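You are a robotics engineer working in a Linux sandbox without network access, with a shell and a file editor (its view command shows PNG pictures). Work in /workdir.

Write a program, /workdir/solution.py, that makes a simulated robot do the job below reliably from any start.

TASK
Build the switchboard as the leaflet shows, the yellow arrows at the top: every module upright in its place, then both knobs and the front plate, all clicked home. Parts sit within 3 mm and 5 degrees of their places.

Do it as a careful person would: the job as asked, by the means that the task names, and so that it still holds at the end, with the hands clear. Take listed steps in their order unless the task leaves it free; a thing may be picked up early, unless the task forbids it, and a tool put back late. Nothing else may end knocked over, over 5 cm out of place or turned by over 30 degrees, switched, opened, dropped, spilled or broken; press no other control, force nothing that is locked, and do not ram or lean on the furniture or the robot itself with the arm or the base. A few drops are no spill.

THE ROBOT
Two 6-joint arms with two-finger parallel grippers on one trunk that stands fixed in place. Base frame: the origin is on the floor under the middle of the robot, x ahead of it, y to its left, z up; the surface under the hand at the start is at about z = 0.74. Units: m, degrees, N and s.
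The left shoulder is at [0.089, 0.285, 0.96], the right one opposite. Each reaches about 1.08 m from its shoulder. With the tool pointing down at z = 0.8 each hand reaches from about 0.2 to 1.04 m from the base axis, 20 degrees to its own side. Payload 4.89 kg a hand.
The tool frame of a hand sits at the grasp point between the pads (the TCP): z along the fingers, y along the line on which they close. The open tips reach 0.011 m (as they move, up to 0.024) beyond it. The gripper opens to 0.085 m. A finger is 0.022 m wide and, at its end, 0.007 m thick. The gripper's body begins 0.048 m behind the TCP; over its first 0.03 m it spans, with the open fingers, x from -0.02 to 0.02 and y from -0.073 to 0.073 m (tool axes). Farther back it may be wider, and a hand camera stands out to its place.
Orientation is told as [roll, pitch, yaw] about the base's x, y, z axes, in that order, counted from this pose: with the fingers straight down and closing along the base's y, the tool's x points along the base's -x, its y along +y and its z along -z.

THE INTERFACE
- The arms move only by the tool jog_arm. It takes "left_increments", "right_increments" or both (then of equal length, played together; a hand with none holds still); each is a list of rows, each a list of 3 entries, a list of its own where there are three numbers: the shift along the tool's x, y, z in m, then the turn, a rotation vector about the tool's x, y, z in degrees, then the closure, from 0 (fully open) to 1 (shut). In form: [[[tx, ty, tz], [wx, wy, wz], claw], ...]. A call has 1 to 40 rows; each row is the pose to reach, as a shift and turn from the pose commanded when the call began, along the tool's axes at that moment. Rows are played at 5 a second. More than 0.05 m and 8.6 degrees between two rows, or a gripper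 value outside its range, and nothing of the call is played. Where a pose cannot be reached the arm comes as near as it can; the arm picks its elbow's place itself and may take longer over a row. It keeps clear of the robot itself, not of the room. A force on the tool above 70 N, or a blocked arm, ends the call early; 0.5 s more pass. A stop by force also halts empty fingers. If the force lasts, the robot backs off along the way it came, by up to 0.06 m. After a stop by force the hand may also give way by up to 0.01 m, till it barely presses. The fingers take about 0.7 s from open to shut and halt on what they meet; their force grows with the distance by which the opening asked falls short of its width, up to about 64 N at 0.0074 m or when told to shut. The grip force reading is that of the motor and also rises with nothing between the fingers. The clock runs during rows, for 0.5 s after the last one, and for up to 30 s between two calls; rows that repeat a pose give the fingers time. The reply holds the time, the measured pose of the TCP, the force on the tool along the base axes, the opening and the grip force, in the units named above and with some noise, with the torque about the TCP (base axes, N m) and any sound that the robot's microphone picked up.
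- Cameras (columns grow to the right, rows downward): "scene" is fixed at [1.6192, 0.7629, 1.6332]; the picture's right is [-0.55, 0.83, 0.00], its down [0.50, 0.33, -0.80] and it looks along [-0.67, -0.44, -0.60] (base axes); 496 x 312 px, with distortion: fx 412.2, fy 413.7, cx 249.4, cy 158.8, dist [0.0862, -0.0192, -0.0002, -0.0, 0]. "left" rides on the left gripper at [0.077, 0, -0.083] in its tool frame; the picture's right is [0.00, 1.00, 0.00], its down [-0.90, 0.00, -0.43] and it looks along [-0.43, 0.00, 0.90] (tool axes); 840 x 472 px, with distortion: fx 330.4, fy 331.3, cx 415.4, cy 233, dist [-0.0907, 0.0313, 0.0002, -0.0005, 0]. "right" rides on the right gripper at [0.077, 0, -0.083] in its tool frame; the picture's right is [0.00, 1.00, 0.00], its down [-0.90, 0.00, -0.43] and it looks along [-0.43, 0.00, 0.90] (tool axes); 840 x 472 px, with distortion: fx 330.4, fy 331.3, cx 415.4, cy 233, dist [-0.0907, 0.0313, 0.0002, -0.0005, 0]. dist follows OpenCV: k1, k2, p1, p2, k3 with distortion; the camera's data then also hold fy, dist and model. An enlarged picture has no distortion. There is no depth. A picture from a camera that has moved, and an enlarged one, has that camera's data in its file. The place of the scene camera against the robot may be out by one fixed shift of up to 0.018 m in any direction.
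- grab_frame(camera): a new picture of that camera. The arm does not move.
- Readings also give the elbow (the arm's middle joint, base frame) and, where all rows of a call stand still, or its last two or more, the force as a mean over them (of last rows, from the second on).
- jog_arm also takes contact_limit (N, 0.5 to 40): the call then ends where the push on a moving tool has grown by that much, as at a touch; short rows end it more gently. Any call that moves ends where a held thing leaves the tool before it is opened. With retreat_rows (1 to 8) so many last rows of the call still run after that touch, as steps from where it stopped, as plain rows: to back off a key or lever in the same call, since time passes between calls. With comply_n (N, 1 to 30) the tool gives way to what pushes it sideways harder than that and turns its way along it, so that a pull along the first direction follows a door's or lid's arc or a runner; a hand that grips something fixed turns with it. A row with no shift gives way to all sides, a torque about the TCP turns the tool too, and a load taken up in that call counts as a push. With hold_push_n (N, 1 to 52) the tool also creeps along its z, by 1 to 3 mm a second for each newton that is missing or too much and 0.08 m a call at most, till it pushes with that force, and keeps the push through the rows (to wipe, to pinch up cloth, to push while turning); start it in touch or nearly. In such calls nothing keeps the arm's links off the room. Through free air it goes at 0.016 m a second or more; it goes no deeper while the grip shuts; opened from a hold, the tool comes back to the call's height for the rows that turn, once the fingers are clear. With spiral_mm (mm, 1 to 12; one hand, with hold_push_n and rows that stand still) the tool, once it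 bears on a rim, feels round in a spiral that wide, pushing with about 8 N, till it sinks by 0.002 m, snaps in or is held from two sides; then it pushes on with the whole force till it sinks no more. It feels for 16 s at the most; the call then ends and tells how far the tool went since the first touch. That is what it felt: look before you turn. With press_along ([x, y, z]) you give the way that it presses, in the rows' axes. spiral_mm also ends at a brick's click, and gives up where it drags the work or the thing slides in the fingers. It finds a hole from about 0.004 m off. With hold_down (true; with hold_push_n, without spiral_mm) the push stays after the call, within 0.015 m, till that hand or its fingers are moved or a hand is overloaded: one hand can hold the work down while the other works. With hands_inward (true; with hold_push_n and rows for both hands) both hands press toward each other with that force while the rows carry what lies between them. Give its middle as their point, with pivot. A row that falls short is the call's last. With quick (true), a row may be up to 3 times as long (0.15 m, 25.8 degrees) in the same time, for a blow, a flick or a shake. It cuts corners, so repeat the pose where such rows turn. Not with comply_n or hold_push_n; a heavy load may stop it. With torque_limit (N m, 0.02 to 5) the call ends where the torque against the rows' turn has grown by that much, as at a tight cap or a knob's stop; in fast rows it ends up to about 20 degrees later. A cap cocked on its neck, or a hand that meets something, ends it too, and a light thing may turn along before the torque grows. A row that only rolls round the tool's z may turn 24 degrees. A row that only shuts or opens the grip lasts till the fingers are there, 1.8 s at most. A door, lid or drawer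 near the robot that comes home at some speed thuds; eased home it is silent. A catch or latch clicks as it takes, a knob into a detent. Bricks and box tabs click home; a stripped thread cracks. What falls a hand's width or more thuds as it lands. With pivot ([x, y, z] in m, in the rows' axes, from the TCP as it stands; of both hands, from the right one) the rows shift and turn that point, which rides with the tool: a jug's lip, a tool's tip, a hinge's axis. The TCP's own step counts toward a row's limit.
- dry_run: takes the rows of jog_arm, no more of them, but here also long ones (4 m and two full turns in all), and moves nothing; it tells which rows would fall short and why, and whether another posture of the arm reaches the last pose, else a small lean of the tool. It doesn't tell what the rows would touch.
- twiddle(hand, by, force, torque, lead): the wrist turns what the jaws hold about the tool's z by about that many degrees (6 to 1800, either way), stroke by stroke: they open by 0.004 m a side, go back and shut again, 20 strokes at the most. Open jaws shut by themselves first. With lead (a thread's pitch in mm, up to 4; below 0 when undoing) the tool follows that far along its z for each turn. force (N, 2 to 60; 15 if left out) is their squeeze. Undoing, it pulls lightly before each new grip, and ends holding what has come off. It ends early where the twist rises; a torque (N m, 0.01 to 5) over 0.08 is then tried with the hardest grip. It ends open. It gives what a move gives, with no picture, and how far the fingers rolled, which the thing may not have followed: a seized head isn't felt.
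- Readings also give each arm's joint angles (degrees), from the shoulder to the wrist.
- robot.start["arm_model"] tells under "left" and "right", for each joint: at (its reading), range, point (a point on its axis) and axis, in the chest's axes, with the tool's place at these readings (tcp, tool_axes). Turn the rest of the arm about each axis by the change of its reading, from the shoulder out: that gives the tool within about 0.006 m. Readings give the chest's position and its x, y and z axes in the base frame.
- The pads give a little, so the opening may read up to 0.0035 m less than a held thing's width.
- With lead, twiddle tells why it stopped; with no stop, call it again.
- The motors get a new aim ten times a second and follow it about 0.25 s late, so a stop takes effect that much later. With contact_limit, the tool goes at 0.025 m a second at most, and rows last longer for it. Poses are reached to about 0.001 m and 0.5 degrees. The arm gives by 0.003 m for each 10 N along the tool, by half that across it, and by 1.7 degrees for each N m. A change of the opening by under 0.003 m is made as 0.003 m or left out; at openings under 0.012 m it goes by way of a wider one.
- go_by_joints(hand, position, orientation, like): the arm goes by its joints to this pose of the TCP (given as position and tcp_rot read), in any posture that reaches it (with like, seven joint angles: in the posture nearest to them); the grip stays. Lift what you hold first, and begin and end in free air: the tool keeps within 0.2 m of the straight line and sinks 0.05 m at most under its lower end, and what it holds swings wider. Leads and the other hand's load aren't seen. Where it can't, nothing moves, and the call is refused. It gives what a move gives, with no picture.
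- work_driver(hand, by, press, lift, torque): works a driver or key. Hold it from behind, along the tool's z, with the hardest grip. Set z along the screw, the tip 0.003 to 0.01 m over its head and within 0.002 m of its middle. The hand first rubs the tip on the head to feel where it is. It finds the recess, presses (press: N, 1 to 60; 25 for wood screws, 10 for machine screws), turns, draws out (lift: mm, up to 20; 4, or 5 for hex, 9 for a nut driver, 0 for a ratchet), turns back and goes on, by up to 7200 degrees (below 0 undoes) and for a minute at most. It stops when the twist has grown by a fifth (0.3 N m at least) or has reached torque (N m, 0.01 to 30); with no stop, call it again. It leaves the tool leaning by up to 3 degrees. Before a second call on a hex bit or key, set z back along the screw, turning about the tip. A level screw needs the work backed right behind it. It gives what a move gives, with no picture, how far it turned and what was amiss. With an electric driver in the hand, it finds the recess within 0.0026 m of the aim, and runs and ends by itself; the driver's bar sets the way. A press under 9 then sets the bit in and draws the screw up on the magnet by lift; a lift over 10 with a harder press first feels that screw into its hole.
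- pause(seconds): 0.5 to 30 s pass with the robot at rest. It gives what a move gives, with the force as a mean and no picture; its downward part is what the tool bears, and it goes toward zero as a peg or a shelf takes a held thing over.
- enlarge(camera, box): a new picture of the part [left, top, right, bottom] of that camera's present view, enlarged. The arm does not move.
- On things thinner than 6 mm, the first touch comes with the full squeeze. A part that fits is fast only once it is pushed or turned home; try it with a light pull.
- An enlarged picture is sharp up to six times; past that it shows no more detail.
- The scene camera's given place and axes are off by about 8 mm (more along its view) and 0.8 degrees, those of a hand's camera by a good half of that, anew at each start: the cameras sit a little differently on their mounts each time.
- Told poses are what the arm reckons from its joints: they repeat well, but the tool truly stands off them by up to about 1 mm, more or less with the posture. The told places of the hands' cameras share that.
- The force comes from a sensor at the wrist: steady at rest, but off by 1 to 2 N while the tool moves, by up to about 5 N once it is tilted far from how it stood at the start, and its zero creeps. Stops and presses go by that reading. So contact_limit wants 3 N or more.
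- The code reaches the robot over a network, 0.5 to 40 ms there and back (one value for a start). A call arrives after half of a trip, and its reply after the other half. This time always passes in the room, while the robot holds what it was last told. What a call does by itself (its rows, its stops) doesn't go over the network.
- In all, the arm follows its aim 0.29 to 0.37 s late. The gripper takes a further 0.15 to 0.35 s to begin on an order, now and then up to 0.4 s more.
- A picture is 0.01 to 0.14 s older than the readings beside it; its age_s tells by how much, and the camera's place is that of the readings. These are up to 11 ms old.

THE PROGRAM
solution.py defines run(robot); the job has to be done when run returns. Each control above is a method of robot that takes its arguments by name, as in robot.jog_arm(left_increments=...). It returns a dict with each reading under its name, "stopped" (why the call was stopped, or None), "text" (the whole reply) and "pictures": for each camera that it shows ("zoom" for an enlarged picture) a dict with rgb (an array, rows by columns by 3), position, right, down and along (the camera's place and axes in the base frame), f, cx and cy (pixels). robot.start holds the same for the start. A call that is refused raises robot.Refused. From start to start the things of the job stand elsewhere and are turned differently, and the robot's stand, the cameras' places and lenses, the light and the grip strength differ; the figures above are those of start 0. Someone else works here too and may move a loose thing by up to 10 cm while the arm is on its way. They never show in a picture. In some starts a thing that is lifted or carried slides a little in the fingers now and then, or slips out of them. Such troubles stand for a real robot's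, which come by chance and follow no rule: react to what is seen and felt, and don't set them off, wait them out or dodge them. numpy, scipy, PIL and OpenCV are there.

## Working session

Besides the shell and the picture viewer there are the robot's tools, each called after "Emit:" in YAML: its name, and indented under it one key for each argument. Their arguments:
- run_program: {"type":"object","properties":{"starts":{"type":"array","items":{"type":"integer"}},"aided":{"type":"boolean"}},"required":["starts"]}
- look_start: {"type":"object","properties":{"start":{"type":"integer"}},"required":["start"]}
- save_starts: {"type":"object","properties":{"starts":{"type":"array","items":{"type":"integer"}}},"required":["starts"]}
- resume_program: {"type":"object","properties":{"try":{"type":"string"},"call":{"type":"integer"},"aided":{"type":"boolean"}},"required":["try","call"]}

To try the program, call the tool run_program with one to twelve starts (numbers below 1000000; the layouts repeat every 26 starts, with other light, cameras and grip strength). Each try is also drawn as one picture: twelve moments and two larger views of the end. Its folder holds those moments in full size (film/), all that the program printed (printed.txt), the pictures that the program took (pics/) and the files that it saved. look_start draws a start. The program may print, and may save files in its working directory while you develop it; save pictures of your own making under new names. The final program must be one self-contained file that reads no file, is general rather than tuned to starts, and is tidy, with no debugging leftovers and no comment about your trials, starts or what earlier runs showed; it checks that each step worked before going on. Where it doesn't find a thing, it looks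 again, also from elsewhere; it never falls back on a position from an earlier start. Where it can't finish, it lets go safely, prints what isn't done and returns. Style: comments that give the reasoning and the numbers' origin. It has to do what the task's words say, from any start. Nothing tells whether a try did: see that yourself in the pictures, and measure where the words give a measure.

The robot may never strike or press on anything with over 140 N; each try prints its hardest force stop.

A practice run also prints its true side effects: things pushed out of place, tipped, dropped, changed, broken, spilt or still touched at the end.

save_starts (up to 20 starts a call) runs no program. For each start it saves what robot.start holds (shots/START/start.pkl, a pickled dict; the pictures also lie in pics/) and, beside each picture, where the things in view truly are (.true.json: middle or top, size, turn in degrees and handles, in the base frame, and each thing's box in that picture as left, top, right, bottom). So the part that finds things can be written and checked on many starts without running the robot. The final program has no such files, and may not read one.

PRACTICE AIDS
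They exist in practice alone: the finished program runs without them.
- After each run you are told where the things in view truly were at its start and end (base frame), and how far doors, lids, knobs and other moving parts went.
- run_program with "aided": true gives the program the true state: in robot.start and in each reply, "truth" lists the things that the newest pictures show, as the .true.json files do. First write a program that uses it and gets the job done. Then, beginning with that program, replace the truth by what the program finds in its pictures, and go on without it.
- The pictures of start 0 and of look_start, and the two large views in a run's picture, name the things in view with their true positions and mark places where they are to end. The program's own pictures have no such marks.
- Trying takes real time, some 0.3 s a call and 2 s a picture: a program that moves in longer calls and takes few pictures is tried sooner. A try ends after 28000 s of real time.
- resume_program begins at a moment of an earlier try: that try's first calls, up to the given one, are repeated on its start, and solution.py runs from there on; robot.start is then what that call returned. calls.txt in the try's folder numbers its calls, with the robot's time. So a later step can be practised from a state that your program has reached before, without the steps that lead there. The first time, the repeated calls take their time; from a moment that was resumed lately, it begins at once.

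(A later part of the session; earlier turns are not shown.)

```bash
cd /workdir && grep -v '^  #' runs/035_start53/log.txt | cut -c1-120 | grep -E 'Trouble|took|done'; cat src/p1_base.py src/p5_world.py
```

```text
took light switch [0.8092 0.0257 0.7641] 0.0221 1
took light switch [0.5487 0.2538 0.7616] 0.0221 43
took light switch [0.5497 0.2544 0.7575] 0.0451 0
Step done.
"""Builds the switchboard that the leaflet shows, with the left hand and its camera.

Each thing is known as a small solid model. Its colours tell roughly where it is, and fitting its edges to a
picture tells that to a fraction of a millimetre. The hand takes the parts in the leaflet's order, stands up those
that lie, measures load and box in one picture (so that the camera's errors cancel), lowers the load until it
touches, and presses until it is heard to click. A check that fails raises Trouble; the hand is then freed, the
bench is looked at again, and the step is repeated.

Units are m and degrees, and mm where a number is multiplied by MM. A pose is a 4 x 4 matrix, in the base frame
unless it is said otherwise.
"""
from collections import Counter, namedtuple
from contextlib import suppress
from copy import copy
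from functools import lru_cache
from itertools import islice, product
from operator import itemgetter

import cv2
import numpy as np
from scipy.ndimage import gaussian_filter
from scipy.spatial import ConvexHull
from scipy.spatial.distance import cdist
from scipy.spatial.transform import Rotation

inv, norm, first = np.linalg.inv, np.linalg.norm, itemgetter(0)
MM = 1e-3
X, Y, UP = np.eye(3)


class Trouble(Exception):
    """A step did not work; the caller looks again and decides what to do."""


# ---------------------------------------------------------------- geometry

def turn(axis, degrees):
    return Rotation.from_euler(axis, degrees, degrees=True).as_matrix()


def pose(p=(0, 0, 0), R=None):
    T = np.eye(4)
    T[:3, 3] = p
    if R is not None:
        T[:3, :3] = R
    return T


def twist(x):
    """The pose for a shift (m) and a rotation vector (rad)."""
    return pose(x[:3], Rotation.from_rotvec(x[3:]).as_matrix())


def apply(T, points):
    return np.asarray(points) @ T[:3, :3].T + T[:3, 3]


def shifted(T, by):
    return pose(by) @ T


def raised(T, by):
    return shifted(T, by * UP)


def backed(T, by):
    return T @ pose([0, 0, -by])


def spun(T, degrees):
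    return T @ pose(R=turn("z", degrees))


def heading(v):
    return np.degrees(np.arctan2(v[1], v[0]))


def wrap(degrees):
    return (degrees + 180) % 360 - 180


def angle_between(A, B):
    return np.degrees(Rotation.from_matrix(A[:3, :3].T @ B[:3, :3]).magnitude())


DOWN = np.diag([-1.0, 1.0, -1.0])  # the tool's axes at roll = pitch = yaw = 0


def hand_axes(yaw, pitch=0.0):
    """Jaws level. A pitch above 0 lifts the camera's side of the hand."""
    return turn("z", yaw) @ turn("y", pitch) @ DOWN


def hand_yaw(T):
    return wrap(heading(T[:3, 1]) - 90)


# ---------------------------------------------------------------- what is where

CELL = 4 * MM
LEFT_SHOULDER = np.array([0.089, 0.285])  # the task's figure
# A map of all in front of the robot that the left hand can reach, with a rim for things that stand farther off.
GRID = np.stack(np.meshgrid(np.arange(0.1, 1.45, CELL), np.arange(-0.45, 0.85, CELL), indexing="ij"), -1)
# Rooms that the hand keeps out of: the whole box, the plate's stand (between its battens), the leaflet with its prop.
BOX_ROOM_BLOCK = block(-86, 86, -104, 104, 0, BOX_TOP)
BOX_ROOM = Shape([BOX_ROOM_BLOCK])
BOX_FLOOR = Shape([block(-83, 83, -101, 101, 0, 3, "steel")])
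STAND_ROOM = Shape([block(-96, 96, -114, 114, 0, BATTENS - 10)])
LEAFLET_ROOM = Shape([(oblong(-212, 212, -3, 190, -4), oblong(-212, 212, 150, 190, 266), None)])


def round_kernel(radius):
    return cv2.getStructuringElement(cv2.MORPH_ELLIPSE, (2 * max(1, int(radius)) + 1,) * 2)


def from_above(view, picture, z):
    """The picture's values on the cells of GRID, as if all that it shows lay at the height z."""
    corners = np.float32([[0, 0], [1, 0], [1, 1], [0, 1]] * view.size)
    cells = (view.on_plane(corners, z)[:, :2] - GRID[0, 0]) / CELL
    warp = cv2.getPerspectiveTransform(corners, np.float32(cells[:, ::-1]))
    return cv2.warpPerspective(np.float32(picture), warp, GRID.shape[1::-1])


class Part:
    """A module, a knob or the plate, with its pose."""

    def __init__(self, kind, T, astray=False):
        self.kind, self.shape, self.T = kind, SHAPES[kind], T
        self.round, self.flat = kind.endswith("knob"), self.shape is PLATE
        self.astray = astray  # it fell, and doesn't simply rest on the bench
        self.match = self.share = 0.0  # colour evidence for each mm^2, and the share of its edges that were seen

    @property
    def middle(self):
        return apply(self.T, self.shape.middle)

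    @property
    def upright(self):
        return self.T[2, 2] > 0.97


RESTS = {(kind, side): shape.resting(down) for kind, shape in SHAPES.items()
         for side, down in {"foot": -UP, "side": X, "end": Y, "face": UP + 0.3 * Y}.items()}
SMALL_RESTS = [(kind, side) for kind, side in RESTS
               if SHAPES[kind] is not PLATE and not (kind.endswith("knob") and side == "end")]


def rested(kind, side, yaw, place):
    """The pose of a part that lies on that side, with its middle over `place` (which has the ground's height)."""
    R, height = RESTS[kind, side]
    return pose(place + height * UP, turn("z", yaw) @ R) @ pose(-SHAPES[kind].middle)


def judge(part, views, others, reaches):
    """Fits a part to pictures. Returns the evidence for it, and notes how well it matches."""
    free = np.array([1, 1, 2 * MM if part.flat else 0, 0, 0, not (part.round and part.upright)])
    if part.astray:  # one picture can't tell how far off it is, so it may only correct what several have told
        free = np.repeat([0.01, 0.3] if len(views) > 1 else [0.5 * MM, 0.01], 3)
    part.T, part.share = fit(part.shape, part.T, views, others, free, reaches)
    evidence, area = np.sum([likeness(part.shape, part.T, view, others) for view in views], 0)
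    part.match = evidence / max(area, 150)
    return evidence + 3 * area * (part.share - 0.65)


def face_right(part, view, others):
    """Of the turns that leave a module's outline the same, keeps the one that its marks bear out."""
    step = 180 if part.shape.high[0] < 15 * MM else 90
    part.T = max((spun(part.T, a) for a in range(0, 360, step)), key=lambda T: likeness(part.shape, T, view, others)[0])


def recognise(view, places, others):
    """The part and pose that best explain the picture, with its middle over one of the places; or None.

    Colours rank every kind, side and turn cheaply, and only the best 16 are fitted. To count, a part needs a quarter
    of the most colour evidence that can be had, and nearly half of its edges: dark ones get lost in its shadow.
    """
    start, tries = places.mean(0), []
    for kind, side in SMALL_RESTS:
        span = 1 if kind.endswith("knob") and side != "side" else 180 if side == "foot" else 360
        found = []
        for yaw in range(0, span, 15):
            T = rested(kind, side, yaw, start)
            evidence, _ = likeness(SHAPES[kind], T, view, shifts=places - start, count=110)
            found.append((evidence.max(), kind, side, shifted(T, places[evidence.argmax()] - start)))
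        tries += sorted(found, key=first, reverse=True)[:3]
    tries.sort(key=first, reverse=True)
    best, best_evidence = None, 0
    for evidence, kind, side, T in tries[:16]:
        if evidence > 0.45 * tries[0][0] > 0:
            part = Part(kind, T)
            judge(part, [view], others, (5, 4, 2.5))
            if not part.round:
                face_right(part, view, others)
            usual = side == "foot" or side == "side" and part.shape.high[0] < PITCH * MM / 2 and not part.round
            evidence = judge(part, [view], others, (2, 1.2, 0.8)) * (1 if usual else 0.85)
            if evidence > best_evidence and part.match > 0.9 and part.share > 0.45:
                best, best_evidence = part, evidence
    return best


class World:
    """What is known of the bench and the things on it."""

    def __init__(self):
        self.bench = 0.74  # the task's figure, until the fingers have felt it
        self.top = self.bare = np.zeros(GRID.shape[:2], bool)  # the cells of GRID that may be bench, and surely are
        self.box = self.stand = self.leaflet = None
        self.loose, self.fitted = [], []  # a fitted part's pose is in the box's frame

    def board(self):
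        """The box with what is fitted in it, in its own frame."""
        return [(BOX, np.eye(4))] + [(part.shape, part.T) for part in self.fitted]

    def surroundings(self, without=None):
        things = [(shape, T) for shape, T in [(STAND_ROOM, self.stand), (LEAFLET_ROOM, self.leaflet)] if T is not None]
        return things + [(part.shape, part.T) for part in self.loose if part is not without]

    def things(self, without=None):
        return self.surroundings(without) + [(shape, self.box @ T) for shape, T in self.board() if self.box is not None]

    def depth(self, points, without=None):
        """How far each point is outside all known things; below 0 inside one."""
        return np.min([shape.depth(apply(inv(T), points)) for shape, T in self.things(without)], 0)

    def way_to_room(self, part):
        """The shift that leads a part downhill on a map of what stands around it, blurred over 2 cm."""
        shifts = np.moveaxis(np.mgrid[-80:81:2, -80:81:2, 15:46:14], 0, -1) * MM
        taken = self.depth(shifts.reshape(-1, 3) + [*part.middle[:2], self.bench], part) < 0
        crowding, at = gaussian_filter(taken.reshape(shifts.shape[:3]).max(2) * 1.0, 10), (40, 40)
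        for _ in range(20):
            at = min(product(*[(k, k - 1, k + 1) for k in at]), key=crowding.item)
        return shifts[at][0] * [1, 1, 0]

    def screens(self, point, eye):
        """Whether the leaflet or the box stands between an eye and a point that is outside them."""
        rooms = [(room, apply(inv(T), point[None]), apply(inv(T), eye))
                 for room, T in [(LEAFLET_ROOM, self.leaflet), (BOX_ROOM, self.box)] if T is not None]
        return any(room.depth(point)[0] > MM and room.hides(point, eye)[0] for room, point, eye in rooms)

    def on_bench(self, points, margin=0.0):
        """Which points may be over the bench; with a margin, which are surely so far inside its edge."""
        top = cv2.erode(self.bare.astype(np.uint8), round_kernel(margin / CELL)) > 0 if margin else self.top
        cells = np.round((points[..., :2] - GRID[0, 0]) / CELL).astype(int)
        cells = np.clip(cells, 0, np.array(GRID.shape[:2]) - 1)
        return top[cells[..., 0], cells[..., 1]]

    def map_bench(self, views):
        """The bench is where wood is seen, with the gaps that things on it leave closed."""
        wood = sum(from_above(view, (view.woodiness > 0.25) & ~view.outline(view.hand, 4), self.bench) for view in views)
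        wood = cv2.morphologyEx((wood > 0.5).astype(np.uint8), cv2.MORPH_OPEN, round_kernel(2))
        _, labels, stats, _ = cv2.connectedComponentsWithStats(cv2.dilate(wood, round_kernel(3)))
        wood &= labels == 1 + np.argmax(stats[1:, cv2.CC_STAT_AREA])
        self.top, self.bare = [  # the first closes over the box and the plate, the second only over small parts
            cv2.erode(cv2.morphologyEx(np.pad(wood, 40), cv2.MORPH_CLOSE, round_kernel(radius / CELL)),
                      round_kernel(2))[40:-40, 40:-40] > 0 for radius in (0.14, 0.04)]

    def search(self, shape, rest, views, known):
        """Finds a large flat thing anywhere on the bench, by its colours first and then by its edges.

        `rest` is its pose over the point of the bench that it stands on, `known` are things that it can't be.
        Returns the share of its edges that were seen, and its pose.
        """
        grounds = [np.where(view.outline(known), 0, ground) for view, ground in zip(views, commonness(views))]
        if shape is BOX:  # it is as grey as the floor, so over the bench all that isn't wood speaks for it
            grounds = [np.where(self.on_bench(view.on_plane(view.pixels(), self.bench)), view.ground, ground)
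                       for view, ground in zip(views, grounds)]
        pick, pad = shape.order[:400], int(0.3 / CELL)

        @lru_cache(maxsize=None)
        def pictures(paint):
            return [colour_evidence(view, ..., np.array(paint), rest[2, 2], ground) * ~view.outline(view.hand, 4)
                    for view, ground in zip(views, grounds)]

        @lru_cache(maxsize=None)
        def layer(paint, height):
            return np.pad(sum(from_above(view, picture, self.bench + height)
                              for view, picture in zip(views, pictures(paint))), pad)

        points = apply(rest, shape.skin[pick])
        layers = [layer(tuple(paint), round(z / CELL) * CELL) for paint, z in zip(shape.paints[pick], points[:, 2])]
        weights = shape.areas[pick] * np.where(shape.marked[pick], 2, 1) / MM ** 2
        near = cv2.dilate(self.top.astype(np.uint8), round_kernel(0.04 / CELL))
        tries = []
        for yaw in range(0, 360, 3):
            evidence = np.zeros(near.shape, np.float32)
            cells = (points @ turn("z", yaw).T / CELL).round().astype(int) + pad
            for (i, j, _), weight, values in zip(cells, weights, layers):
                cv2.scaleAdd(values[i:i + near.shape[0], j:j + near.shape[1]], weight, evidence, evidence)
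            _, best, _, (j, i) = cv2.minMaxLoc(evidence, near)
            tries.append((best, pose([*GRID[i, j], self.bench], turn("z", yaw))))
        evidence, T = max(tries, key=first)
        T, share = fit(shape, T @ rest, views, reaches=(8, 5, 3))
        return share * (evidence > 0), T

    def find_box(self, views):
        share, T = self.search(BOX, np.eye(4), views, [])
        if share < 0.15:  # few edges agree before the camera is tuned; close pictures check the box afterwards
            raise Trouble("the box isn't to be seen")
        self.box = T

    def find_leaflet(self, views):
        share, T = self.search(LEAFLET, LEAFLET_REST, views, [(BOX_ROOM, self.box)])
        if share < 0.15:
            raise Trouble("the leaflet isn't to be seen")
        self.leaflet = T @ inv(LEAFLET_REST)

    def find_plate(self, views):
        """Seeks the plate on its battens, else on the bench, else in any pose."""
        self.loose = [part for part in self.loose if not part.flat]
        for height in (BATTENS, 0):
            share, T = self.search(PLATE, pose(height * MM * UP), views, [(LEAFLET_ROOM, self.leaflet), (BOX_ROOM, self.box)])
            print('plate', height, share, T[:3, 3])
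            if share > 0.65:
                self.loose.append(Part("front plate", T))
                if height and self.stand is None:
                    self.stand = raised(T, -BATTENS * MM)
                return
        self.find_astray("front plate", views, self.box[:3, 3])

    def find_astray(self, kind, views, spot):
        """Seeks a part in any pose: on the box, in it, or leaning on something. A small one, within 14 cm of a spot."""
        things, flat = self.things(), SHAPES[kind] is PLATE
        hunt = Hunt(SHAPES[kind], views, things + [(BOX_FLOOR, self.box)], [(LEAFLET_ROOM, self.leaflet)], self.bench)
        # Where its middle may be: from the bench up to the top of the fitted modules.
        places = np.mgrid[-600:601:15, -600:601:15, 35:81:45] if flat else np.mgrid[-140:141:5, -140:141:5, 10:91:5]
        places = places.reshape(3, -1).T * MM + [*spot[:2], self.bench]
        places = places[self.on_bench(places)]
        for shape, T in things:
            places = places[shape.depth(apply(inv(T), places)) > 4 * MM]

        def best_of(poses):
            parts = [Part(kind, T, astray=True) for T in poses]
            reaches = (8, 5) * flat + (4, 3, 2, 1.2, 0.8)
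            return max([(judge(part, hunt.views, things, reaches), part) for part in parts], key=first)

        for place in islice(hunt.likely(places), 4):
            rating, part = best_of(hunt.poses(place))
            for _ in range(2):
                rating, part = max((rating, part), best_of(hunt.variants(part.T)), key=first)
            print('astray', kind, place, part.middle, part.T[:3, 2], round(part.match, 2), round(part.share, 2), round(rating))
            if rating > 0.2 * part.shape.areas.sum() / MM ** 2 and part.share > 0.6:  # chance likenesses stay below this
                return self.loose.append(part)

    def follow_box(self, view, reaches=(4, 2.5, 1.5, 0.8, 0.6)):
        """Measures the box where it is thought to be, as each push shifts it a little. Returns whether it is there."""
        board, others = Group(self.board()), self.surroundings()
        T, _ = fit(board, self.box, [view], others, FLAT, reaches)
        # A box that was moved along its rows would leave half of the edges in place, so both directions must agree.
        seen, _, _, weights = seen_edges(board, T, view, others, 0.6 * MM)
        shares = [(weights[along] > 0).sum() / max(along.sum(), 20) for along in abs(board.rim_along[seen, :2].T) > 0.9]
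        print('box', np.round(shares, 2), (T - self.box)[:2, 3] * 1e3, round(wrap(heading(T[:, 0]) - heading(self.box[:, 0])), 2))
        if min(shares) > 0.6:
            self.box = T
        return min(shares) > 0.6

    def blobs(self, view):
        """Patches on the bench, wholly in view, that are neither wood nor a known thing; as places under them."""
        ground = view.on_plane(view.pixels(), self.bench + 15 * MM)
        per_mm = view.f * MM / norm(view.on_plane(view.size / 2, self.bench) - view.eye)
        known = view.outline(self.things() + [(BOX_ROOM, self.box)] + view.hand, int(4 * per_mm))
        strange = (view.woodiness < 0.01) & self.on_bench(ground) & ~known
        strange &= norm(ground[..., :2] - LEFT_SHOULDER, axis=2) < 1.15  # nothing farther off can be picked up
        strange = cv2.morphologyEx(strange.astype(np.uint8), cv2.MORPH_OPEN, round_kernel(2.5 * per_mm))
        strange = cv2.morphologyEx(strange, cv2.MORPH_CLOSE, round_kernel(3 * per_mm))
        count, labels = cv2.connectedComponents(strange)
        cut = np.concatenate([labels[0], labels[-1], labels[:, 0], labels[:, -1]])
        for k in np.setdiff1d(np.arange(1, count), cut):
            cells = np.unique(np.round(ground[labels == k][::3, :2] / CELL), axis=0)
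            if 15 <= len(cells) < 1500:  # the smallest part covers 28 cells
                yield np.column_stack([cells * CELL, np.full(len(cells), self.bench)])

    def in_plain_view(self, part, view, others):
        points = apply(part.T, part.shape.skin[part.shape.order[:60]])
        return view.framed(points, 3).all() and view.clear(points, others).mean() > 0.7

    def admit(self, part, view):
        """Adds a part that was seen well, that takes up no other thing's room and that has bench around it."""
        others = self.things() + [(BOX_ROOM, self.box)]
        if not part or not self.in_plain_view(part, view, others) or any(
                shape.depth(apply(inv(T), part.middle[None]))[0] < 6 * MM for shape, T in others):
            return False
        own, per_mm = [(part.shape, part.T)], view.f * MM / norm(part.middle - view.eye)
        around = view.outline(own, int(12 * per_mm)) & ~view.outline(own + others + view.hand, int(3 * per_mm))
        wood = (view.woodiness[around] > 0.01).sum() / max(1, around.sum())
        if wood > 0.7:
            self.loose.append(part)
        return wood > 0.7

    def observe(self, view):
        """Brings the list of small loose parts up to date with a picture."""
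        for part in list(self.loose):
            others = self.things(without=part)
            if not (part.flat or part.astray) and self.in_plain_view(part, view, others):
                judge(part, [view], others, (4, 3, 2, 1.2, 0.8))
                if part.match < 0.6:
                    self.loose.remove(part)
        tried, more = [], True
        while more:  # parts that touch in the picture make one patch; they are found one after the other
            more = False
            for places in self.blobs(view):
                if not any(np.array_equal(places, t) for t in tried):
                    tried.append(places)
                    more |= self.admit(recognise(view, places, self.things()), view)

    def confirm(self, part, view):
        """Makes out afresh, in a close picture, what lies where the part is thought to be. Returns it or None."""
        self.loose.remove(part)
        if part.flat or part.astray:
            judge(part, [view], self.things(), (2.5, 1.5, 0.8) if part.astray else (6, 4, 2.5, 1.5, 0.8))
            print('seen', part.kind, part.share, part.match)
            if part.share < 0.45:
                return None
            self.loose.append(part)
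            return part
        places = np.pad(GRID[:5, :5].reshape(-1, 2) - GRID[2, 2], [(0, 0), (0, 1)]) + [*part.middle[:2], self.bench]
        found = recognise(view, places, self.things())
        return found if self.admit(found, view) else None
```

```bash
cd /workdir && cat src/p2_shapes.py
```

```text
# ---------------------------------------------------------------- shapes
# All sizes are in mm, measured in close pictures of the parts.

def oblong(x0, x1, y0, y1, z):
    return np.array([[x0, y0, z], [x1, y0, z], [x1, y1, z], [x0, y1, z]], float)


def centred(w, h, z, x=0.0, y=0.0):
    return oblong(x - w / 2, x + w / 2, y - h / 2, y + h / 2, z)


def disc(r, z, x=0.0, y=0.0, n=10):
    a = 2 * np.pi * np.arange(n) / n
    r = r * 2 / (1 + np.cos(np.pi / n))  # so that the sides straddle the true circle
    return np.column_stack([x + r * np.cos(a), y + r * np.sin(a), np.full(n, z)])


def block(x0, x1, y0, y1, z0, z1, paint=None):
    return oblong(x0, x1, y0, y1, z0), oblong(x0, x1, y0, y1, z1), paint


def unit_normal(face):
    n = np.cross(face, np.roll(face, -1, 0)).sum(0)
    return n / norm(n)


def within(face, points):
    """Which points, seen along the normal of a convex face, lie inside it."""
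    inward = np.cross(unit_normal(face), np.roll(face, -1, 0) - face)
    return (((points[:, None] - face) * inward).sum(2) >= 0).all(1)


def scatter(face, spacing):
    """Points spread over a convex face, and the area that each stands for."""
    n = unit_normal(face)
    u = (face[1] - face[0]) / norm(face[1] - face[0])
    axes = np.array([u, np.cross(n, u)])
    flat = (face - face[0]) @ axes.T
    low, size = flat.min(0), np.ptp(flat, axis=0)
    counts = np.maximum(1, np.round(size / spacing)).astype(int)
    grid = np.stack(np.meshgrid(*[(np.arange(k) + 0.5) / k for k in counts]), -1).reshape(-1, 2)
    points = face[0] + (low + grid * size) @ axes
    return points[within(face, points)], size.prod() / counts.prod()


class Shape:
    """Convex solids (lower outline, upper outline, paint) and flat marks (outline, paint).

    It keeps points on its skin, to compare colours, and points on its edges, to fit a pose.
    Of a flat thing, given with its outlines, only the top counts.
    """

    def __init__(self, solids, marks=(), spacing=None, outlines=None):
        faces, self.hulls, lines = [], [], []
        planes = np.zeros((len(solids), max(len(s[0]) for s in solids) + 2, 4))
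        planes[..., 3] = -1
        for k, (low, high, paint) in enumerate(solids):
            low, high, n = low * MM, high * MM, len(low)
            own = [low[::-1], high] + [np.array([low[i - 1], low[i], high[i], high[i - 1]]) for i in range(n)]
            planes[k, :n + 2] = [[*unit_normal(f), -unit_normal(f) @ f[0]] for f in own]
            faces += [(f, paint) for f in own]
            self.hulls.append(np.vstack([low, high]))
            lines += [(ring[i - 1], ring[i]) for ring in (low, high) for i in range(n)]
            lines += list(zip(low, high)) if n == 4 else []
        self.planes, self.corners = planes, np.vstack(self.hulls)
        self.low, self.high = self.corners.min(0), self.corners.max(0)
        self.middle = (self.low + self.high) / 2
        marks = [(outline * MM, paint) for outline, paint in marks]
        self.faces = faces + marks
        if spacing:
            rings = [m[0] for m in marks]
            if outlines is not None:
                faces = [(face, paint) for face, paint in faces if unit_normal(face)[2] > 0.9]
                lines, rings = [], rings + [o * MM for o in outlines]
            self.cover(faces, marks, spacing * MM)
            self.trace(lines + [(ring[i - 1], ring[i]) for ring in rings for i in range(len(ring))], spacing * MM)

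    def depth(self, points):
        """How far outside the shape each point is (below 0 inside); near corners a little too small."""
        return (points @ self.planes[..., :3].transpose(0, 2, 1) + self.planes[:, None, :, 3]).max(2).min(0)

    def cover(self, faces, marks, spacing):
        rows = []
        for k, (face, paint) in enumerate(faces + marks):
            is_mark, n = k >= len(faces), unit_normal(face)
            points, area = scatter(face, spacing / 2 if is_mark else spacing)
            keep = self.depth(points + 0.2 * MM * n) > 0
            for mark, _ in [] if is_mark else marks:
                keep &= ~(within(mark, points) & (abs((points - mark[0]) @ unit_normal(mark)) < MM))
            rows += [(p, n, area, PAINTS[paint], is_mark) for p in points[keep]]
        self.skin, self.normals, self.areas, self.paints, self.marked = map(np.array, zip(*rows))
        self.order = np.argsort(np.arange(len(rows)) * 0.618034 % 1)  # any first few are evenly spread

    def trace(self, lines, spacing):
        rows = {}
        for a, b in lines:
            n = max(1, round(norm(b - a) / spacing))
            for t in (np.arange(n) + 0.5) / n:
                rows[tuple(np.round(a + t * (b - a), 6))] = (b - a) / norm(b - a)
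        self.rim, self.rim_along = np.array(list(rows)), np.array(list(rows.values()))

    def resting(self, down):
        """The turn that lays the shape on the side toward `down`, and how high its middle then is."""
        hull = ConvexHull(self.corners - self.middle).equations
        *normal, offset = hull[np.argmax(hull[:, :3] @ down / -hull[:, 3])]
        return Rotation.align_vectors([-UP], [normal])[0].as_matrix(), -offset

    def hides(self, points, eye):
        """Which points lie behind the shape for an eye; all in the shape's own frame."""
        normals, offsets = self.planes[..., :3], self.planes[..., 3]
        at_point = points @ normals.transpose(0, 2, 1) + offsets[:, None] + 0.05 * MM
        at_eye = (normals @ eye + offsets)[:, None] + 0.05 * MM
        cross = at_point / np.where(at_point == at_eye, 1e-12, at_point - at_eye)
        enter = np.where(at_point > 0, np.where(at_eye > 0, 2, cross), 0).max(2)
        leave = np.where((at_point <= 0) & (at_eye > 0), cross, 1).min(2)
        return (enter < leave).any(0)


class Group:
    """(shape, pose) pairs that move as one; enough of a Shape to fit its edges."""

    def __init__(self, members):
        self.members, self.middle = members, members[0][0].middle
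        self.rim = np.vstack([apply(T, shape.rim) for shape, T in members])
        self.rim_along = np.vstack([shape.rim_along @ T[:3, :3].T for shape, T in members])

    def hides(self, points, eye):
        hidden = np.zeros(len(points), bool)
        for shape, T in self.members:
            hidden[~hidden] = shape.hides(apply(inv(T), points[~hidden]), apply(inv(T), eye))
        return hidden


# Colours of faces that look up, in a picture scaled so that the bench's wood has the colour WOOD.
WOOD = np.array([165.0, 136.0, 92.0])
PAINTS = {"white": (230, 225, 201), "grey": (144, 144, 135), "dark": (74, 74, 70), "black": (68, 67, 62),
          "yellow": (216, 175, 39), "red": (175, 66, 58), "blue": (77, 108, 162), "green": (86, 184, 76),
          "steel": (178, 178, 170), "box": (96, 96, 92), "label": (228, 198, 95), "brown": (104, 81, 61),
          "paper": (190, 185, 167), "print": (76, 62, 49), "hole": (42, 41, 37)}

PITCH, ROW_PITCH = 22.5, 66.0  # of the box's slots along a row, and of its rows
LENGTH, NECK, FACE = 44.6, 22.0, 32.0  # a module's length; heights of its head's underside and face
BOX_TOP, KNOB_HEIGHT, SHAFT_TOP, PLATE_THICK = 46.0, 16.0, 44.0, 8.0


def module_shape(units, paint, extra=(), marks=()):
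    """A head on a dark body with a tapered foot. It stands on z = 0, its top end toward +y."""
    width = units * PITCH - 0.6
    solids = [(centred(width - 7.7, 35.8, 0), centred(width - 3.3, 40.2, 4.5), "dark"),
              (centred(width - 3.3, 40.2, 4.5), centred(width - 3.3, 40.2, NECK), "dark"),
              (centred(width, LENGTH, NECK), centred(width, LENGTH, FACE), paint)]
    return Shape(solids + list(extra), marks, spacing=2.2)


def switch_shape(paint, mark):
    top = centred(18.2, 38.2, FACE + 0.9)
    top[:2, 2] = FACE + 3.0  # the rocker stands out farther at the lower end
    flag = centred(10, 4, FACE + 1.5, y=13.5)
    return module_shape(1, paint, [(centred(18.2, 38.2, FACE), top, paint)], [(flag, mark)])


def dial_shape(paint, mark, dots):
    marks = [(disc(1.65, FACE, 18 * np.cos(a), 18 * np.sin(a), 6), mark)
             for a in np.radians(np.linspace(-30, 210, dots))]
    marks.append((np.array([[-9, -19.5, FACE], [9, -19.5, FACE], [9, -15, FACE]]), mark))
    return module_shape(2, paint, [(disc(3, FACE, n=8), disc(2.8, SHAFT_TOP, n=8), "steel")], marks)


def knob_shape(radius, paint):
    ring = lambda r, z: disc(r, z, n=20)
    bevel, bore = KNOB_HEIGHT - 1.5, (disc(3.4, 0)[::-1], "hole")
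    return Shape([(ring(radius - 0.3, 0), ring(radius, bevel), paint),
                  (ring(radius, bevel), ring(radius - 1.5, KNOB_HEIGHT), paint)], [bore], spacing=2.2)


def frame_shape(size, window, heights, edges_at, paint, marks=()):
    """A slab with three windows, one for each row, on walls if it is off the ground.

    It lies between the two `heights`; its edges are plain to see at the heights `edges_at`.
    """
    (w, h), (a, b) = np.array(size) / 2, np.array(window) / 2
    ys = [-h, -ROW_PITCH - b, -ROW_PITCH + b, -b, b, ROW_PITCH - b, ROW_PITCH + b, h]
    solids = [block(-a, a, y0, y1, *heights, paint) for y0, y1 in zip(ys[::2], ys[1::2])]
    solids += [block(-w, -a, -h, h, *heights, paint), block(a, w, -h, h, *heights, paint)]
    if heights[0]:
        walls = [(-w, 3 - w, -h, h), (w - 3, w, -h, h), (-w, w, -h, 3 - h), (-w, w, h - 3, h)]
        solids += [block(*wall, 0, heights[0], paint) for wall in walls]
    outlines = [centred(*size, z) for z in edges_at]
    outlines += [centred(*window, z, y=k * ROW_PITCH) for z in edges_at for k in (-1, 0, 1)]
    return Shape(solids, marks, spacing=5, outlines=outlines)


def leaflet_shape():
    """The board in its own plane, with the dark pictures of the finished switchboard."""
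    quad = lambda *corners: np.pad(np.array(corners, float), [(0, 0), (0, 1)])
    marks = [(oblong(107, 194, 12, 115, 0), "print"), (quad((5, 43), (77, 30), (96, 102), (23, 115)), "print"),
             (quad((-92, 37), (-27, 25), (-9, 91), (-75, 102)), "print"),
             (quad((-195, 155), (-125, 143), (-107, 222), (-177, 234)), "box")]
    shape = Shape([block(-210, 210, 0, 300, -4, 0, "paper")], marks, spacing=12, outlines=[])
    outline = oblong(-210, 210, 0, 300, 0) * MM
    shape.trace([(outline[i - 1], outline[i]) for i in range(4)], 8 * MM)
    return shape


SHAPES = {
    "light switch": switch_shape("white", "red"),
    "two-way switch": switch_shape("grey", "red"),
    "bell push": switch_shape("yellow", "black"),
    "power switch": switch_shape("red", "white"),
    "charger": module_shape(1, "black", marks=[(centred(7.4, 12.2, FACE, y=y), "steel") for y in (-6.8, 9.8)]
                            + [(disc(1.9, FACE, y=-17.5, n=6), "green")]),
    "five-pin insert": module_shape(2, "white", marks=[
        (disc(r, FACE, x, y, 8), "black")
        for r, x, y in [(4.4, 0, 12.3), (2.4, -10.3, 0), (2.4, 10.3, 0), (3.2, -9.6, -10), (3.2, 9.6, -10)]]),
    "fan regulator": dial_shape("blue", "white", 5),
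    "dimmer": dial_shape("grey", "black", 11),
    "white knob": knob_shape(14, "white"),
    "black knob": knob_shape(12, "black"),
    "front plate": frame_shape((191.6, 227.8), (136.9, 46.9), (0, PLATE_THICK), (0, PLATE_THICK), "brown"),
}
PLATE, DIVIDER = SHAPES["front plate"], ROW_PITCH - 46.9  # the width of the plate's bars between two windows
BOX = frame_shape((171.8, 207.8), (132.1, 41.1), (BOX_TOP - 4, BOX_TOP), (BOX_TOP,), "box",
                  [(centred(60, 13, BOX_TOP, y=95.5), "label")])
BOX_BAR = ROW_PITCH - 41.1
LEAFLET = leaflet_shape()
LEAFLET_REST = pose([0, 0, 4 * MM], turn("x", 60))  # it leans back on its stand
BATTENS = 24.5  # the height of the battens on which the plate waits
```

```bash
cd /workdir && cat src/p3_vision.py
```

```text
# ---------------------------------------------------------------- vision

def tones(rgb):
    """Brightness and two hues on a log scale; the 20 keeps the grain of dark pixels small."""
    r, g, b = np.moveaxis(np.log(np.asarray(rgb, np.float32) + 20), -1, 0)
    return np.stack([(r + g + b) / 3, r - g, g - b], -1)


def wood_colour(rgb):
    """The median colour of the light, orange pixels, or None where there are few.

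    Each camera has its own brightness and colour cast, so the bench serves as a colour chart. The ranges are
    the tones of WOOD (0.17 and 0.33), with room for any such cast.
    """
    pixels = cv2.resize(rgb, None, fx=0.2, fy=0.2, interpolation=cv2.INTER_AREA).reshape(-1, 3).astype(float)
    light, red, yellow = tones(pixels).T
    wood = (red > 0.04) & (red < 0.36) & (yellow > 0.17) & (yellow < 0.6) & (light > 4.45)
    if wood.mean() < 0.04:
        return None
    wood &= light > np.percentile(light[wood], 30)
    return np.median(pixels[wood], 0)


class View:
    """An enlarged (so undistorted) picture, its camera, and what of the hand is in the way."""

    def __init__(self, picture, mount, wood, tool, gap):
        u, _, v = np.linalg.svd(np.column_stack([picture[k] for k in ("right", "down", "along")]))
        self.told = pose(picture["position"], u @ v)
        self.camera = self.told @ mount
        self.f, self.centre = picture["f"], np.array([picture["cx"], picture["cy"]])
        self.rgb, self.tool, self.hand = picture["rgb"], tool, [(hand_shape(gap), tool)]
        self.size = np.array(self.rgb.shape[1::-1])
        own = wood_colour(self.rgb)
        self.wood = wood if own is None else own
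        rgb = cv2.GaussianBlur(self.rgb.astype(np.float32), (0, 0), 0.8) * (WOOD / self.wood).astype(np.float32)
        self.roots = 16 * np.sqrt(rgb + 4)  # so that edges between dark faces count too
        self.tones = tones(rgb)
        light, red, yellow = np.moveaxis(self.tones - tones(WOOD), -1, 0)
        # Shadows make the wood much darker, but hardly change its hue.
        self.woodiness = np.exp(-0.5 * ((light / np.where(light > 0, 0.16, 0.42)) ** 2
                                        + (red / 0.055) ** 2 + (yellow / 0.075) ** 2), dtype=np.float32)
        self.ground = np.log(STRAY + self.woodiness)

    @property
    def eye(self):
        return self.camera[:3, 3]

    def project(self, points, camera=None):
        camera = self.camera if camera is None else camera
        q = (points - camera[:3, 3]) @ camera[:3, :3]
        return q[..., :2] / np.maximum(q[..., 2:], 0.01) * self.f + self.centre

    def pixels(self):
        return np.dstack(np.meshgrid(*map(np.arange, self.size)))

    def on_plane(self, pixels, z):
        flat = (np.asarray(pixels, float) - self.centre) / self.f
        rays = np.concatenate([flat, np.ones_like(flat[..., :1])], -1) @ self.camera[:3, :3].T
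        return self.eye + rays * (z - self.eye[2]) / np.minimum(rays[..., 2:], -0.05)

    def framed(self, points, border=2):
        uv = self.project(points)
        return ((uv > border) & (uv < self.size - 1 - border)).all(-1)

    def clear(self, points, others=()):
        """Which points are in the picture and not behind the hand or the given (shape, pose) pairs."""
        seen = self.framed(points)
        for shape, T in self.hand + list(others):
            if seen.any():
                back = inv(T)
                seen[seen] = ~shape.hides(apply(back, points[seen]), apply(back, self.eye))
        return seen

    def outline(self, things, grow=0):
        """The pixels that (shape, pose) pairs cover, grown by so many pixels."""
        mask = np.zeros(self.size[::-1], np.uint8)
        for shape, T in things:
            for hull in shape.hulls:
                points = apply(T, hull)
                ahead = (points - self.eye) @ self.camera[:3, 2:3] - 0.02
                a, b = np.nonzero((ahead > 0) & (ahead <= 0).T)  # what reaches behind the camera is cut off
                cuts = points[a] + (points[b] - points[a]) * ahead[a] / (ahead[a] - ahead[b])
                points = np.vstack([points[ahead[:, 0] > 0], cuts])
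                if len(points):
                    cv2.fillConvexPoly(mask, cv2.convexHull(self.project(points).round().astype(np.int32)), 1)
        return cv2.dilate(mask, np.ones((2 * grow + 1,) * 2, np.uint8)) > 0

    def draw(self, things, bench):
        """What each pixel would show of the hand, the things or the bench: a number for the surface, and its depth."""
        rays = np.dstack([(self.pixels() - self.centre) / self.f, np.ones(self.size[::-1])])
        depth = (bench - self.eye[2]) / np.minimum(rays @ self.camera[2, :3], -0.05)
        surfaces = np.zeros(depth.shape, np.uint8)
        for shape, T in self.hand + things:
            for face, paint in shape.faces:
                face = apply(T, face)
                corners = (face - self.eye) @ self.camera[:3, :3]
                normal = unit_normal(corners)
                if normal @ corners[0] < -MM and corners[:, 2].min() > 0.01:
                    outline = self.project(face).round().astype(np.int32)
                    at = np.nonzero(cv2.fillConvexPoly(np.zeros(depth.shape, np.uint8), outline, 1))
                    z = normal @ corners[0] / np.minimum(rays[at] @ normal, -1e-6)
                    nearer = z < depth[at] + MM  # marks come after the faces that they are on
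                    at = at[0][nearer], at[1][nearer]
                    surfaces[at] = 2 * [*PAINTS, None].index(paint) + 1 + (unit_normal(face)[2] > 0.7)
                    depth[at] = z[nearer]
        return surfaces, np.float32(depth)

    def edges(self, points, along, reach):
        """Looks across each edge, `reach` pixels either way: the pixel found, the way across, a weight."""
        uv = self.project(points)
        tangent = self.project(points + 0.1 * MM * along) - uv
        tangent /= norm(tangent, axis=1, keepdims=True) + 1e-12
        across = tangent[:, ::-1] * [1, -1]
        steps = np.arange(-reach - 1, reach + 2)
        grid = (uv[:, None, None] + steps[:, None, None] * across[:, None, None]
                + np.array([-2, 0, 2])[:, None] * tangent[:, None, None]).astype(np.float32).reshape(len(uv), -1, 2)
        profile = cv2.remap(self.roots, grid[..., 0], grid[..., 1], cv2.INTER_LINEAR,
                            borderMode=cv2.BORDER_REPLICATE).reshape(len(uv), len(steps), 3, 3).mean(2)
        slope = norm(profile[:, 2:] - profile[:, :-2], axis=2) / 2
        before, here, after, steps = slope[:, :-2], slope[:, 1:-1], slope[:, 2:], steps[2:-2]
        merit = (here >= before) * (here >= after) * np.minimum(here, 15) * np.exp(-(steps / reach) ** 2)
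        best = (np.arange(len(uv)), merit.argmax(1))
        bend = np.minimum(before[best] - 2 * here[best] + after[best], -1e-6)
        offset = steps[best[1]] + np.clip(0.5 * (before[best] - after[best]) / bend, -0.5, 0.5)
        weight = (merit[best] > 0) * (here[best] > 2) * np.minimum(here[best] / 8, 1)  # a slope under 2 is grain
        return uv + offset[:, None] * across, across, weight


STRAY = 0.012  # the likelihood of a colour that is neither wood nor the expected paint
TONE_SPREAD = np.array([0.15, 0.06, 0.07])  # how far a paint's tones vary with the light
SIDE_LIGHT = np.array([0.53, 0.47, 0.39])  # upright faces are dimmer, and lit warmly by the bench


def commonness(views, surfaces=0):
    """For each picture, the log of how usual each pixel's colour is among all pixels of the same surface."""
    cells = np.array([np.clip((view.tones - [3, -1, -1]) / TONE_SPREAD * 2, 0, 63).astype(int) @ [4096, 64, 1]
                      for view in views], np.int32)
    usual = np.zeros(cells.shape, np.float32)
    for surface in np.unique(surfaces):
        own = np.broadcast_to(np.equal(surfaces, surface), cells.shape)
        shares = np.bincount(cells[own], minlength=64 ** 3).reshape(64, 64, 64) / own.sum()
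        usual[own] = gaussian_filter(shares, 2).ravel()[cells[own]] * (8 * np.pi) ** 1.5  # a kernel of height 1
    return np.log(STRAY + usual)


def colour_evidence(view, at, paints, up, ground):
    """The log odds that pixels show these paints, on faces that look up so far, and not the ground.

    The right colour, where it is like nothing around, gives log(0.5 / STRAY) = 3.7; bare wood gives -6.3.
    """
    expected = tones(paints * (SIDE_LIGHT + (1 - SIDE_LIGHT) * up))
    spread = ((1 + 0.6 * (1 - up)) * TONE_SPREAD + 0.2 * abs(expected) * [0, 1, 1]).astype(np.float32)
    match = np.log(0.5) - 0.5 * (((view.tones[at] - expected) / spread) ** 2).sum(-1)
    # A wrong colour counts against it only so far, and most where the bench shows through.
    return np.maximum(match - ground[at], np.log(0.15 * STRAY) - view.ground[at], dtype=np.float32)


def likeness(shape, T, view, others=(), shifts=None, count=None):
    """How much better the shape at T explains the colours than the bare bench does.

    Returns the evidence summed over the seen skin, and that skin's area (both in mm^2);
    with shifts, one sum for each shift of T, taken from `count` points.
    """
    eye = apply(inv(T), view.eye)
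    rays = eye - shape.skin
    facing = (rays * shape.normals).sum(1) / norm(rays, axis=1)
    pick = shape.order[facing[shape.order] > 0.05]
    every, pick = len(pick) / max(1, len(pick[:count])), pick[:count]
    pick = pick[~shape.hides(shape.skin[pick], eye)]
    if shifts is None:
        pick = pick[view.clear(apply(T, shape.skin[pick]), others)]
    weights = shape.areas[pick] * facing[pick] * every / MM ** 2 * np.where(shape.marked[pick], 2, 1)
    uv = view.project(apply(T, shape.skin[pick])[None] + (0 if shifts is None else shifts[:, None])).round().astype(int)
    at = np.clip(uv[..., 1], 0, view.size[1] - 1), np.clip(uv[..., 0], 0, view.size[0] - 1)
    up = np.clip(shape.normals[pick] @ T[2, :3], -0.5, 1)[:, None]
    evidence = colour_evidence(view, at, shape.paints[pick], up, view.ground) * ((uv >= 0) & (uv < view.size)).all(-1)
    return (evidence[0] if shifts is None else evidence) @ weights, weights.sum()


def seen_edges(shape, T, view, others, reach):
    """Which of the shape's edge points are in view, with what View.edges finds for them."""
    points = apply(T, shape.rim)
    seen = view.clear(points, [(shape, T)] + list(others))
    if not seen.any():
        return seen, np.zeros((0, 2)), np.zeros((0, 2)), np.zeros(0)
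    pixels = int(np.clip(reach * view.f / norm(points[seen].mean(0) - view.eye), 3, 60))
    return (seen, *view.edges(points[seen], shape.rim_along[seen] @ T[:3, :3].T, pixels))


FLAT = np.array([1, 1, 0, 0, 0, 1.0])  # a thing that rests on a known height: x, y and turn are free
MOUNT_PLAY = np.array([5 * MM] * 3 + [0.01] * 3)  # the task's figure for how a hand's camera sits


def fit(shape, T, views, others=(), free=FLAT, reaches=(4, 2.5, 1.5, 0.8, 0.6), axes=np.eye(3), mount=np.zeros(6)):
    """Moves the shape's edges onto the pictures' edges.

    `free` says how far (m, rad) the pose may stray along and about `axes`, `mount` the same for the
    camera on the hand (the views are then corrected), `reaches` (mm) how far edges are sought in
    each round. Returns the pose and the share of edge points that then agree.
    """
    frame, cameras = pose(apply(T, shape.middle), axes), [view.camera for view in views]
    local, spread = inv(frame) @ T, np.concatenate([free, mount])
    placed = lambda x: frame @ twist(x[:6]) @ local
    x, loose, share = np.zeros(12), np.flatnonzero(spread), 0.0
    for reach in reaches:
        found = [seen_edges(shape, placed(x), view, others, reach * MM) for view in views]
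        found = [(shape.rim[seen], *rest) for seen, *rest in found]
        weights = np.concatenate([f[3] for f in found])
        if (weights > 0).sum() < 12:
            return placed(x), 0.0
        scale = np.concatenate([norm(apply(placed(x), f[0]) - view.eye, axis=1) / view.f for f, view in zip(found, views)])

        def misses(x):
            now, error = placed(x), twist(x[6:])
            return scale * np.concatenate([((view.project(apply(now, points), camera @ error) - pixels) * across).sum(1)
                                           for view, camera, (points, pixels, across, _) in zip(views, cameras, found)])

        for _ in range(3):
            miss = misses(x)
            slopes = np.column_stack([(misses(x + 1e-5 * np.eye(12)[k]) - miss) / 1e-5 for k in loose])
            # Neighbouring points err alike, so each counts as if it were only good to 1 mm.
            w = weights / (1 + (miss / np.maximum(0.25 * reach * MM, 0.5 * scale)) ** 2) / MM ** 2
            prior = 1 / spread[loose] ** 2
            x[loose] -= np.linalg.solve(slopes.T * w @ slopes + np.diag(prior), slopes.T * w @ miss + prior * x[loose])
        share = np.mean((weights > 0) & (abs(misses(x)) < np.maximum(0.5 * MM, 1.2 * scale)))
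        for view, camera in zip(views, cameras):
            view.camera = camera @ twist(x[6:])
    return placed(x), share


class Hunt:
    """Seeks a shape in any pose by its colours, in pictures of a scene that is known but for the `gaudy` things."""

    def __init__(self, shape, views, things, gaudy, bench):
        surfaces, self.depths = zip(*[view.draw(things, bench) for view in views])
        self.shape, self.views, self.random = shape, [copy(view) for view in views], np.random.default_rng(0)
        # The plate can cover a surface whole, so its colour is weighed against all that the pictures show.
        for view, ground in zip(self.views, commonness(views, 0 if shape is PLATE else surfaces)):
            view.ground = np.where(view.outline(gaudy, 15), 0, ground)
        self.pick, self.size = shape.order[:120], max(shape.high[1], 0.02)  # about half of its length
        paints, self.which = np.unique(shape.paints[self.pick], axis=0, return_inverse=True)
        self.evidence = [np.maximum(-3, [[colour_evidence(view, ..., paint, up, view.ground) for up in (0, 0.5, 1)]
                                         for paint in paints]) for view in self.views]

    def sights(self, points, slack):
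        """For each view: the points' rays, their pixels, which are in the picture, and which not behind a known thing."""
        for view, depth in zip(self.views, self.depths):
            rays, uv = points - view.eye, view.project(points).round().astype(int)
            u, v = np.moveaxis(np.clip(uv, 0, view.size - 1), -1, 0)
            yield rays, (v, u), (u == uv[..., 0]) & (v == uv[..., 1]), rays @ view.camera[:3, 2] < depth[v, u] + slack

    def likely(self, places):
        """Of the places, those where all pictures show the shape's paints out of place; the likeliest first."""
        rating = 0
        for view, evidence, (rays, at, framed, clear) in zip(self.views, self.evidence, self.sights(places, 12 * MM)):
            odd = gaussian_filter(np.maximum(0, evidence.max((0, 1))), self.size / 3 * view.f / np.median(norm(rays, axis=1)))
            rating = rating + np.log(0.2 + odd[at] * framed * clear)
        while len(places):
            best = places[rating.argmax()]
            yield best
            apart = norm(places - best, axis=1) > self.size
            places, rating = places[apart], rating[apart]

    def scores(self, middles, turns):
        if len(middles) > 1500:  # in lots, to save memory
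            return np.concatenate([self.scores(middles[k:k + 1500], turns[k:k + 1500]) for k in range(0, len(middles), 1500)])
        shape, pick, back, total = self.shape, self.pick, turns.as_matrix().transpose(0, 2, 1), 0
        points, normals = (shape.skin[pick] - shape.middle) @ back + middles[:, None], shape.normals[pick] @ back
        up = np.clip(2 * normals[..., 2], 0, 2).round().astype(int)
        for evidence, (rays, at, framed, clear) in zip(self.evidence, self.sights(points, 2 * MM)):
            facing = np.maximum(0, -(rays * normals).sum(2) / norm(rays, axis=2))
            # Hidden skin counts against a pose, or else the shape would be sought inside other things.
            total = total + np.where(clear, evidence[(self.which.ravel(), up, *at)], -0.5) * facing * framed
        return total @ (shape.areas[pick] * np.where(shape.marked[pick], 2, 1))

    def climb(self, middles, turns, count=50, steps=24):
        """The best of the poses each climb by random steps that get ever smaller. Returns them, the best first."""
        best = np.argsort(-self.scores(middles, turns))[:count]
        for size in np.geomspace(6 * MM, 0.7 * MM, 12):
            best, moves = np.repeat(best, steps), self.random.normal(0, size, (2, count * steps, 3))
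            moves[:, ::steps] = 0
            middles = middles[best] + moves[0]
            turns = Rotation.from_rotvec(moves[1] / self.shape.high[1]) * turns[best]
            rated = self.scores(middles, turns)
            best = rated.reshape(count, steps).argmax(1) + steps * np.arange(count)
        best = best[np.argsort(-rated[best])]
        return middles[best], turns[best]

    def poses(self, place):
        """The best few poses near a place. It searches twice, since a part looks much the same in several turns."""
        turns, spreads = Rotation.from_quat(self.random.normal(size=(6000, 4))), [self.size / 3, 2 * MM]
        if self.shape is PLATE:  # nothing on the bench is high enough to tilt it much
            turns = Rotation.from_euler("xyz", self.random.normal(size=(30000, 3)) * [0.3, 0.3, 10])
            spreads = [[0.05, 0.05, 0.02], 6 * MM]
        for spread in spreads:
            middles, climbed = self.climb(place + self.random.normal(0, spread, (len(turns), 3)), turns)
            place = middles[0]
        found = []
        for middle, R in zip(middles, climbed.as_matrix()):
            T = pose(middle, R) @ pose(-self.shape.middle)
            if all(angle_between(T, other) > 12 for other in found):
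                found.append(T)
        return found[:8]

    def variants(self, T):
        """Poses that a fit of edges may have mistaken for T: a little off, and turned by right angles."""
        jolts = self.random.normal(size=(10, 6)) * np.repeat([1.5 * MM, 3 * MM / self.shape.high[1]], 3)
        middle = pose(self.shape.middle)
        return [spun(T, a) for a in (90, 180, 270)] + [T @ middle @ twist(jolt) @ inv(middle) for jolt in jolts]
```

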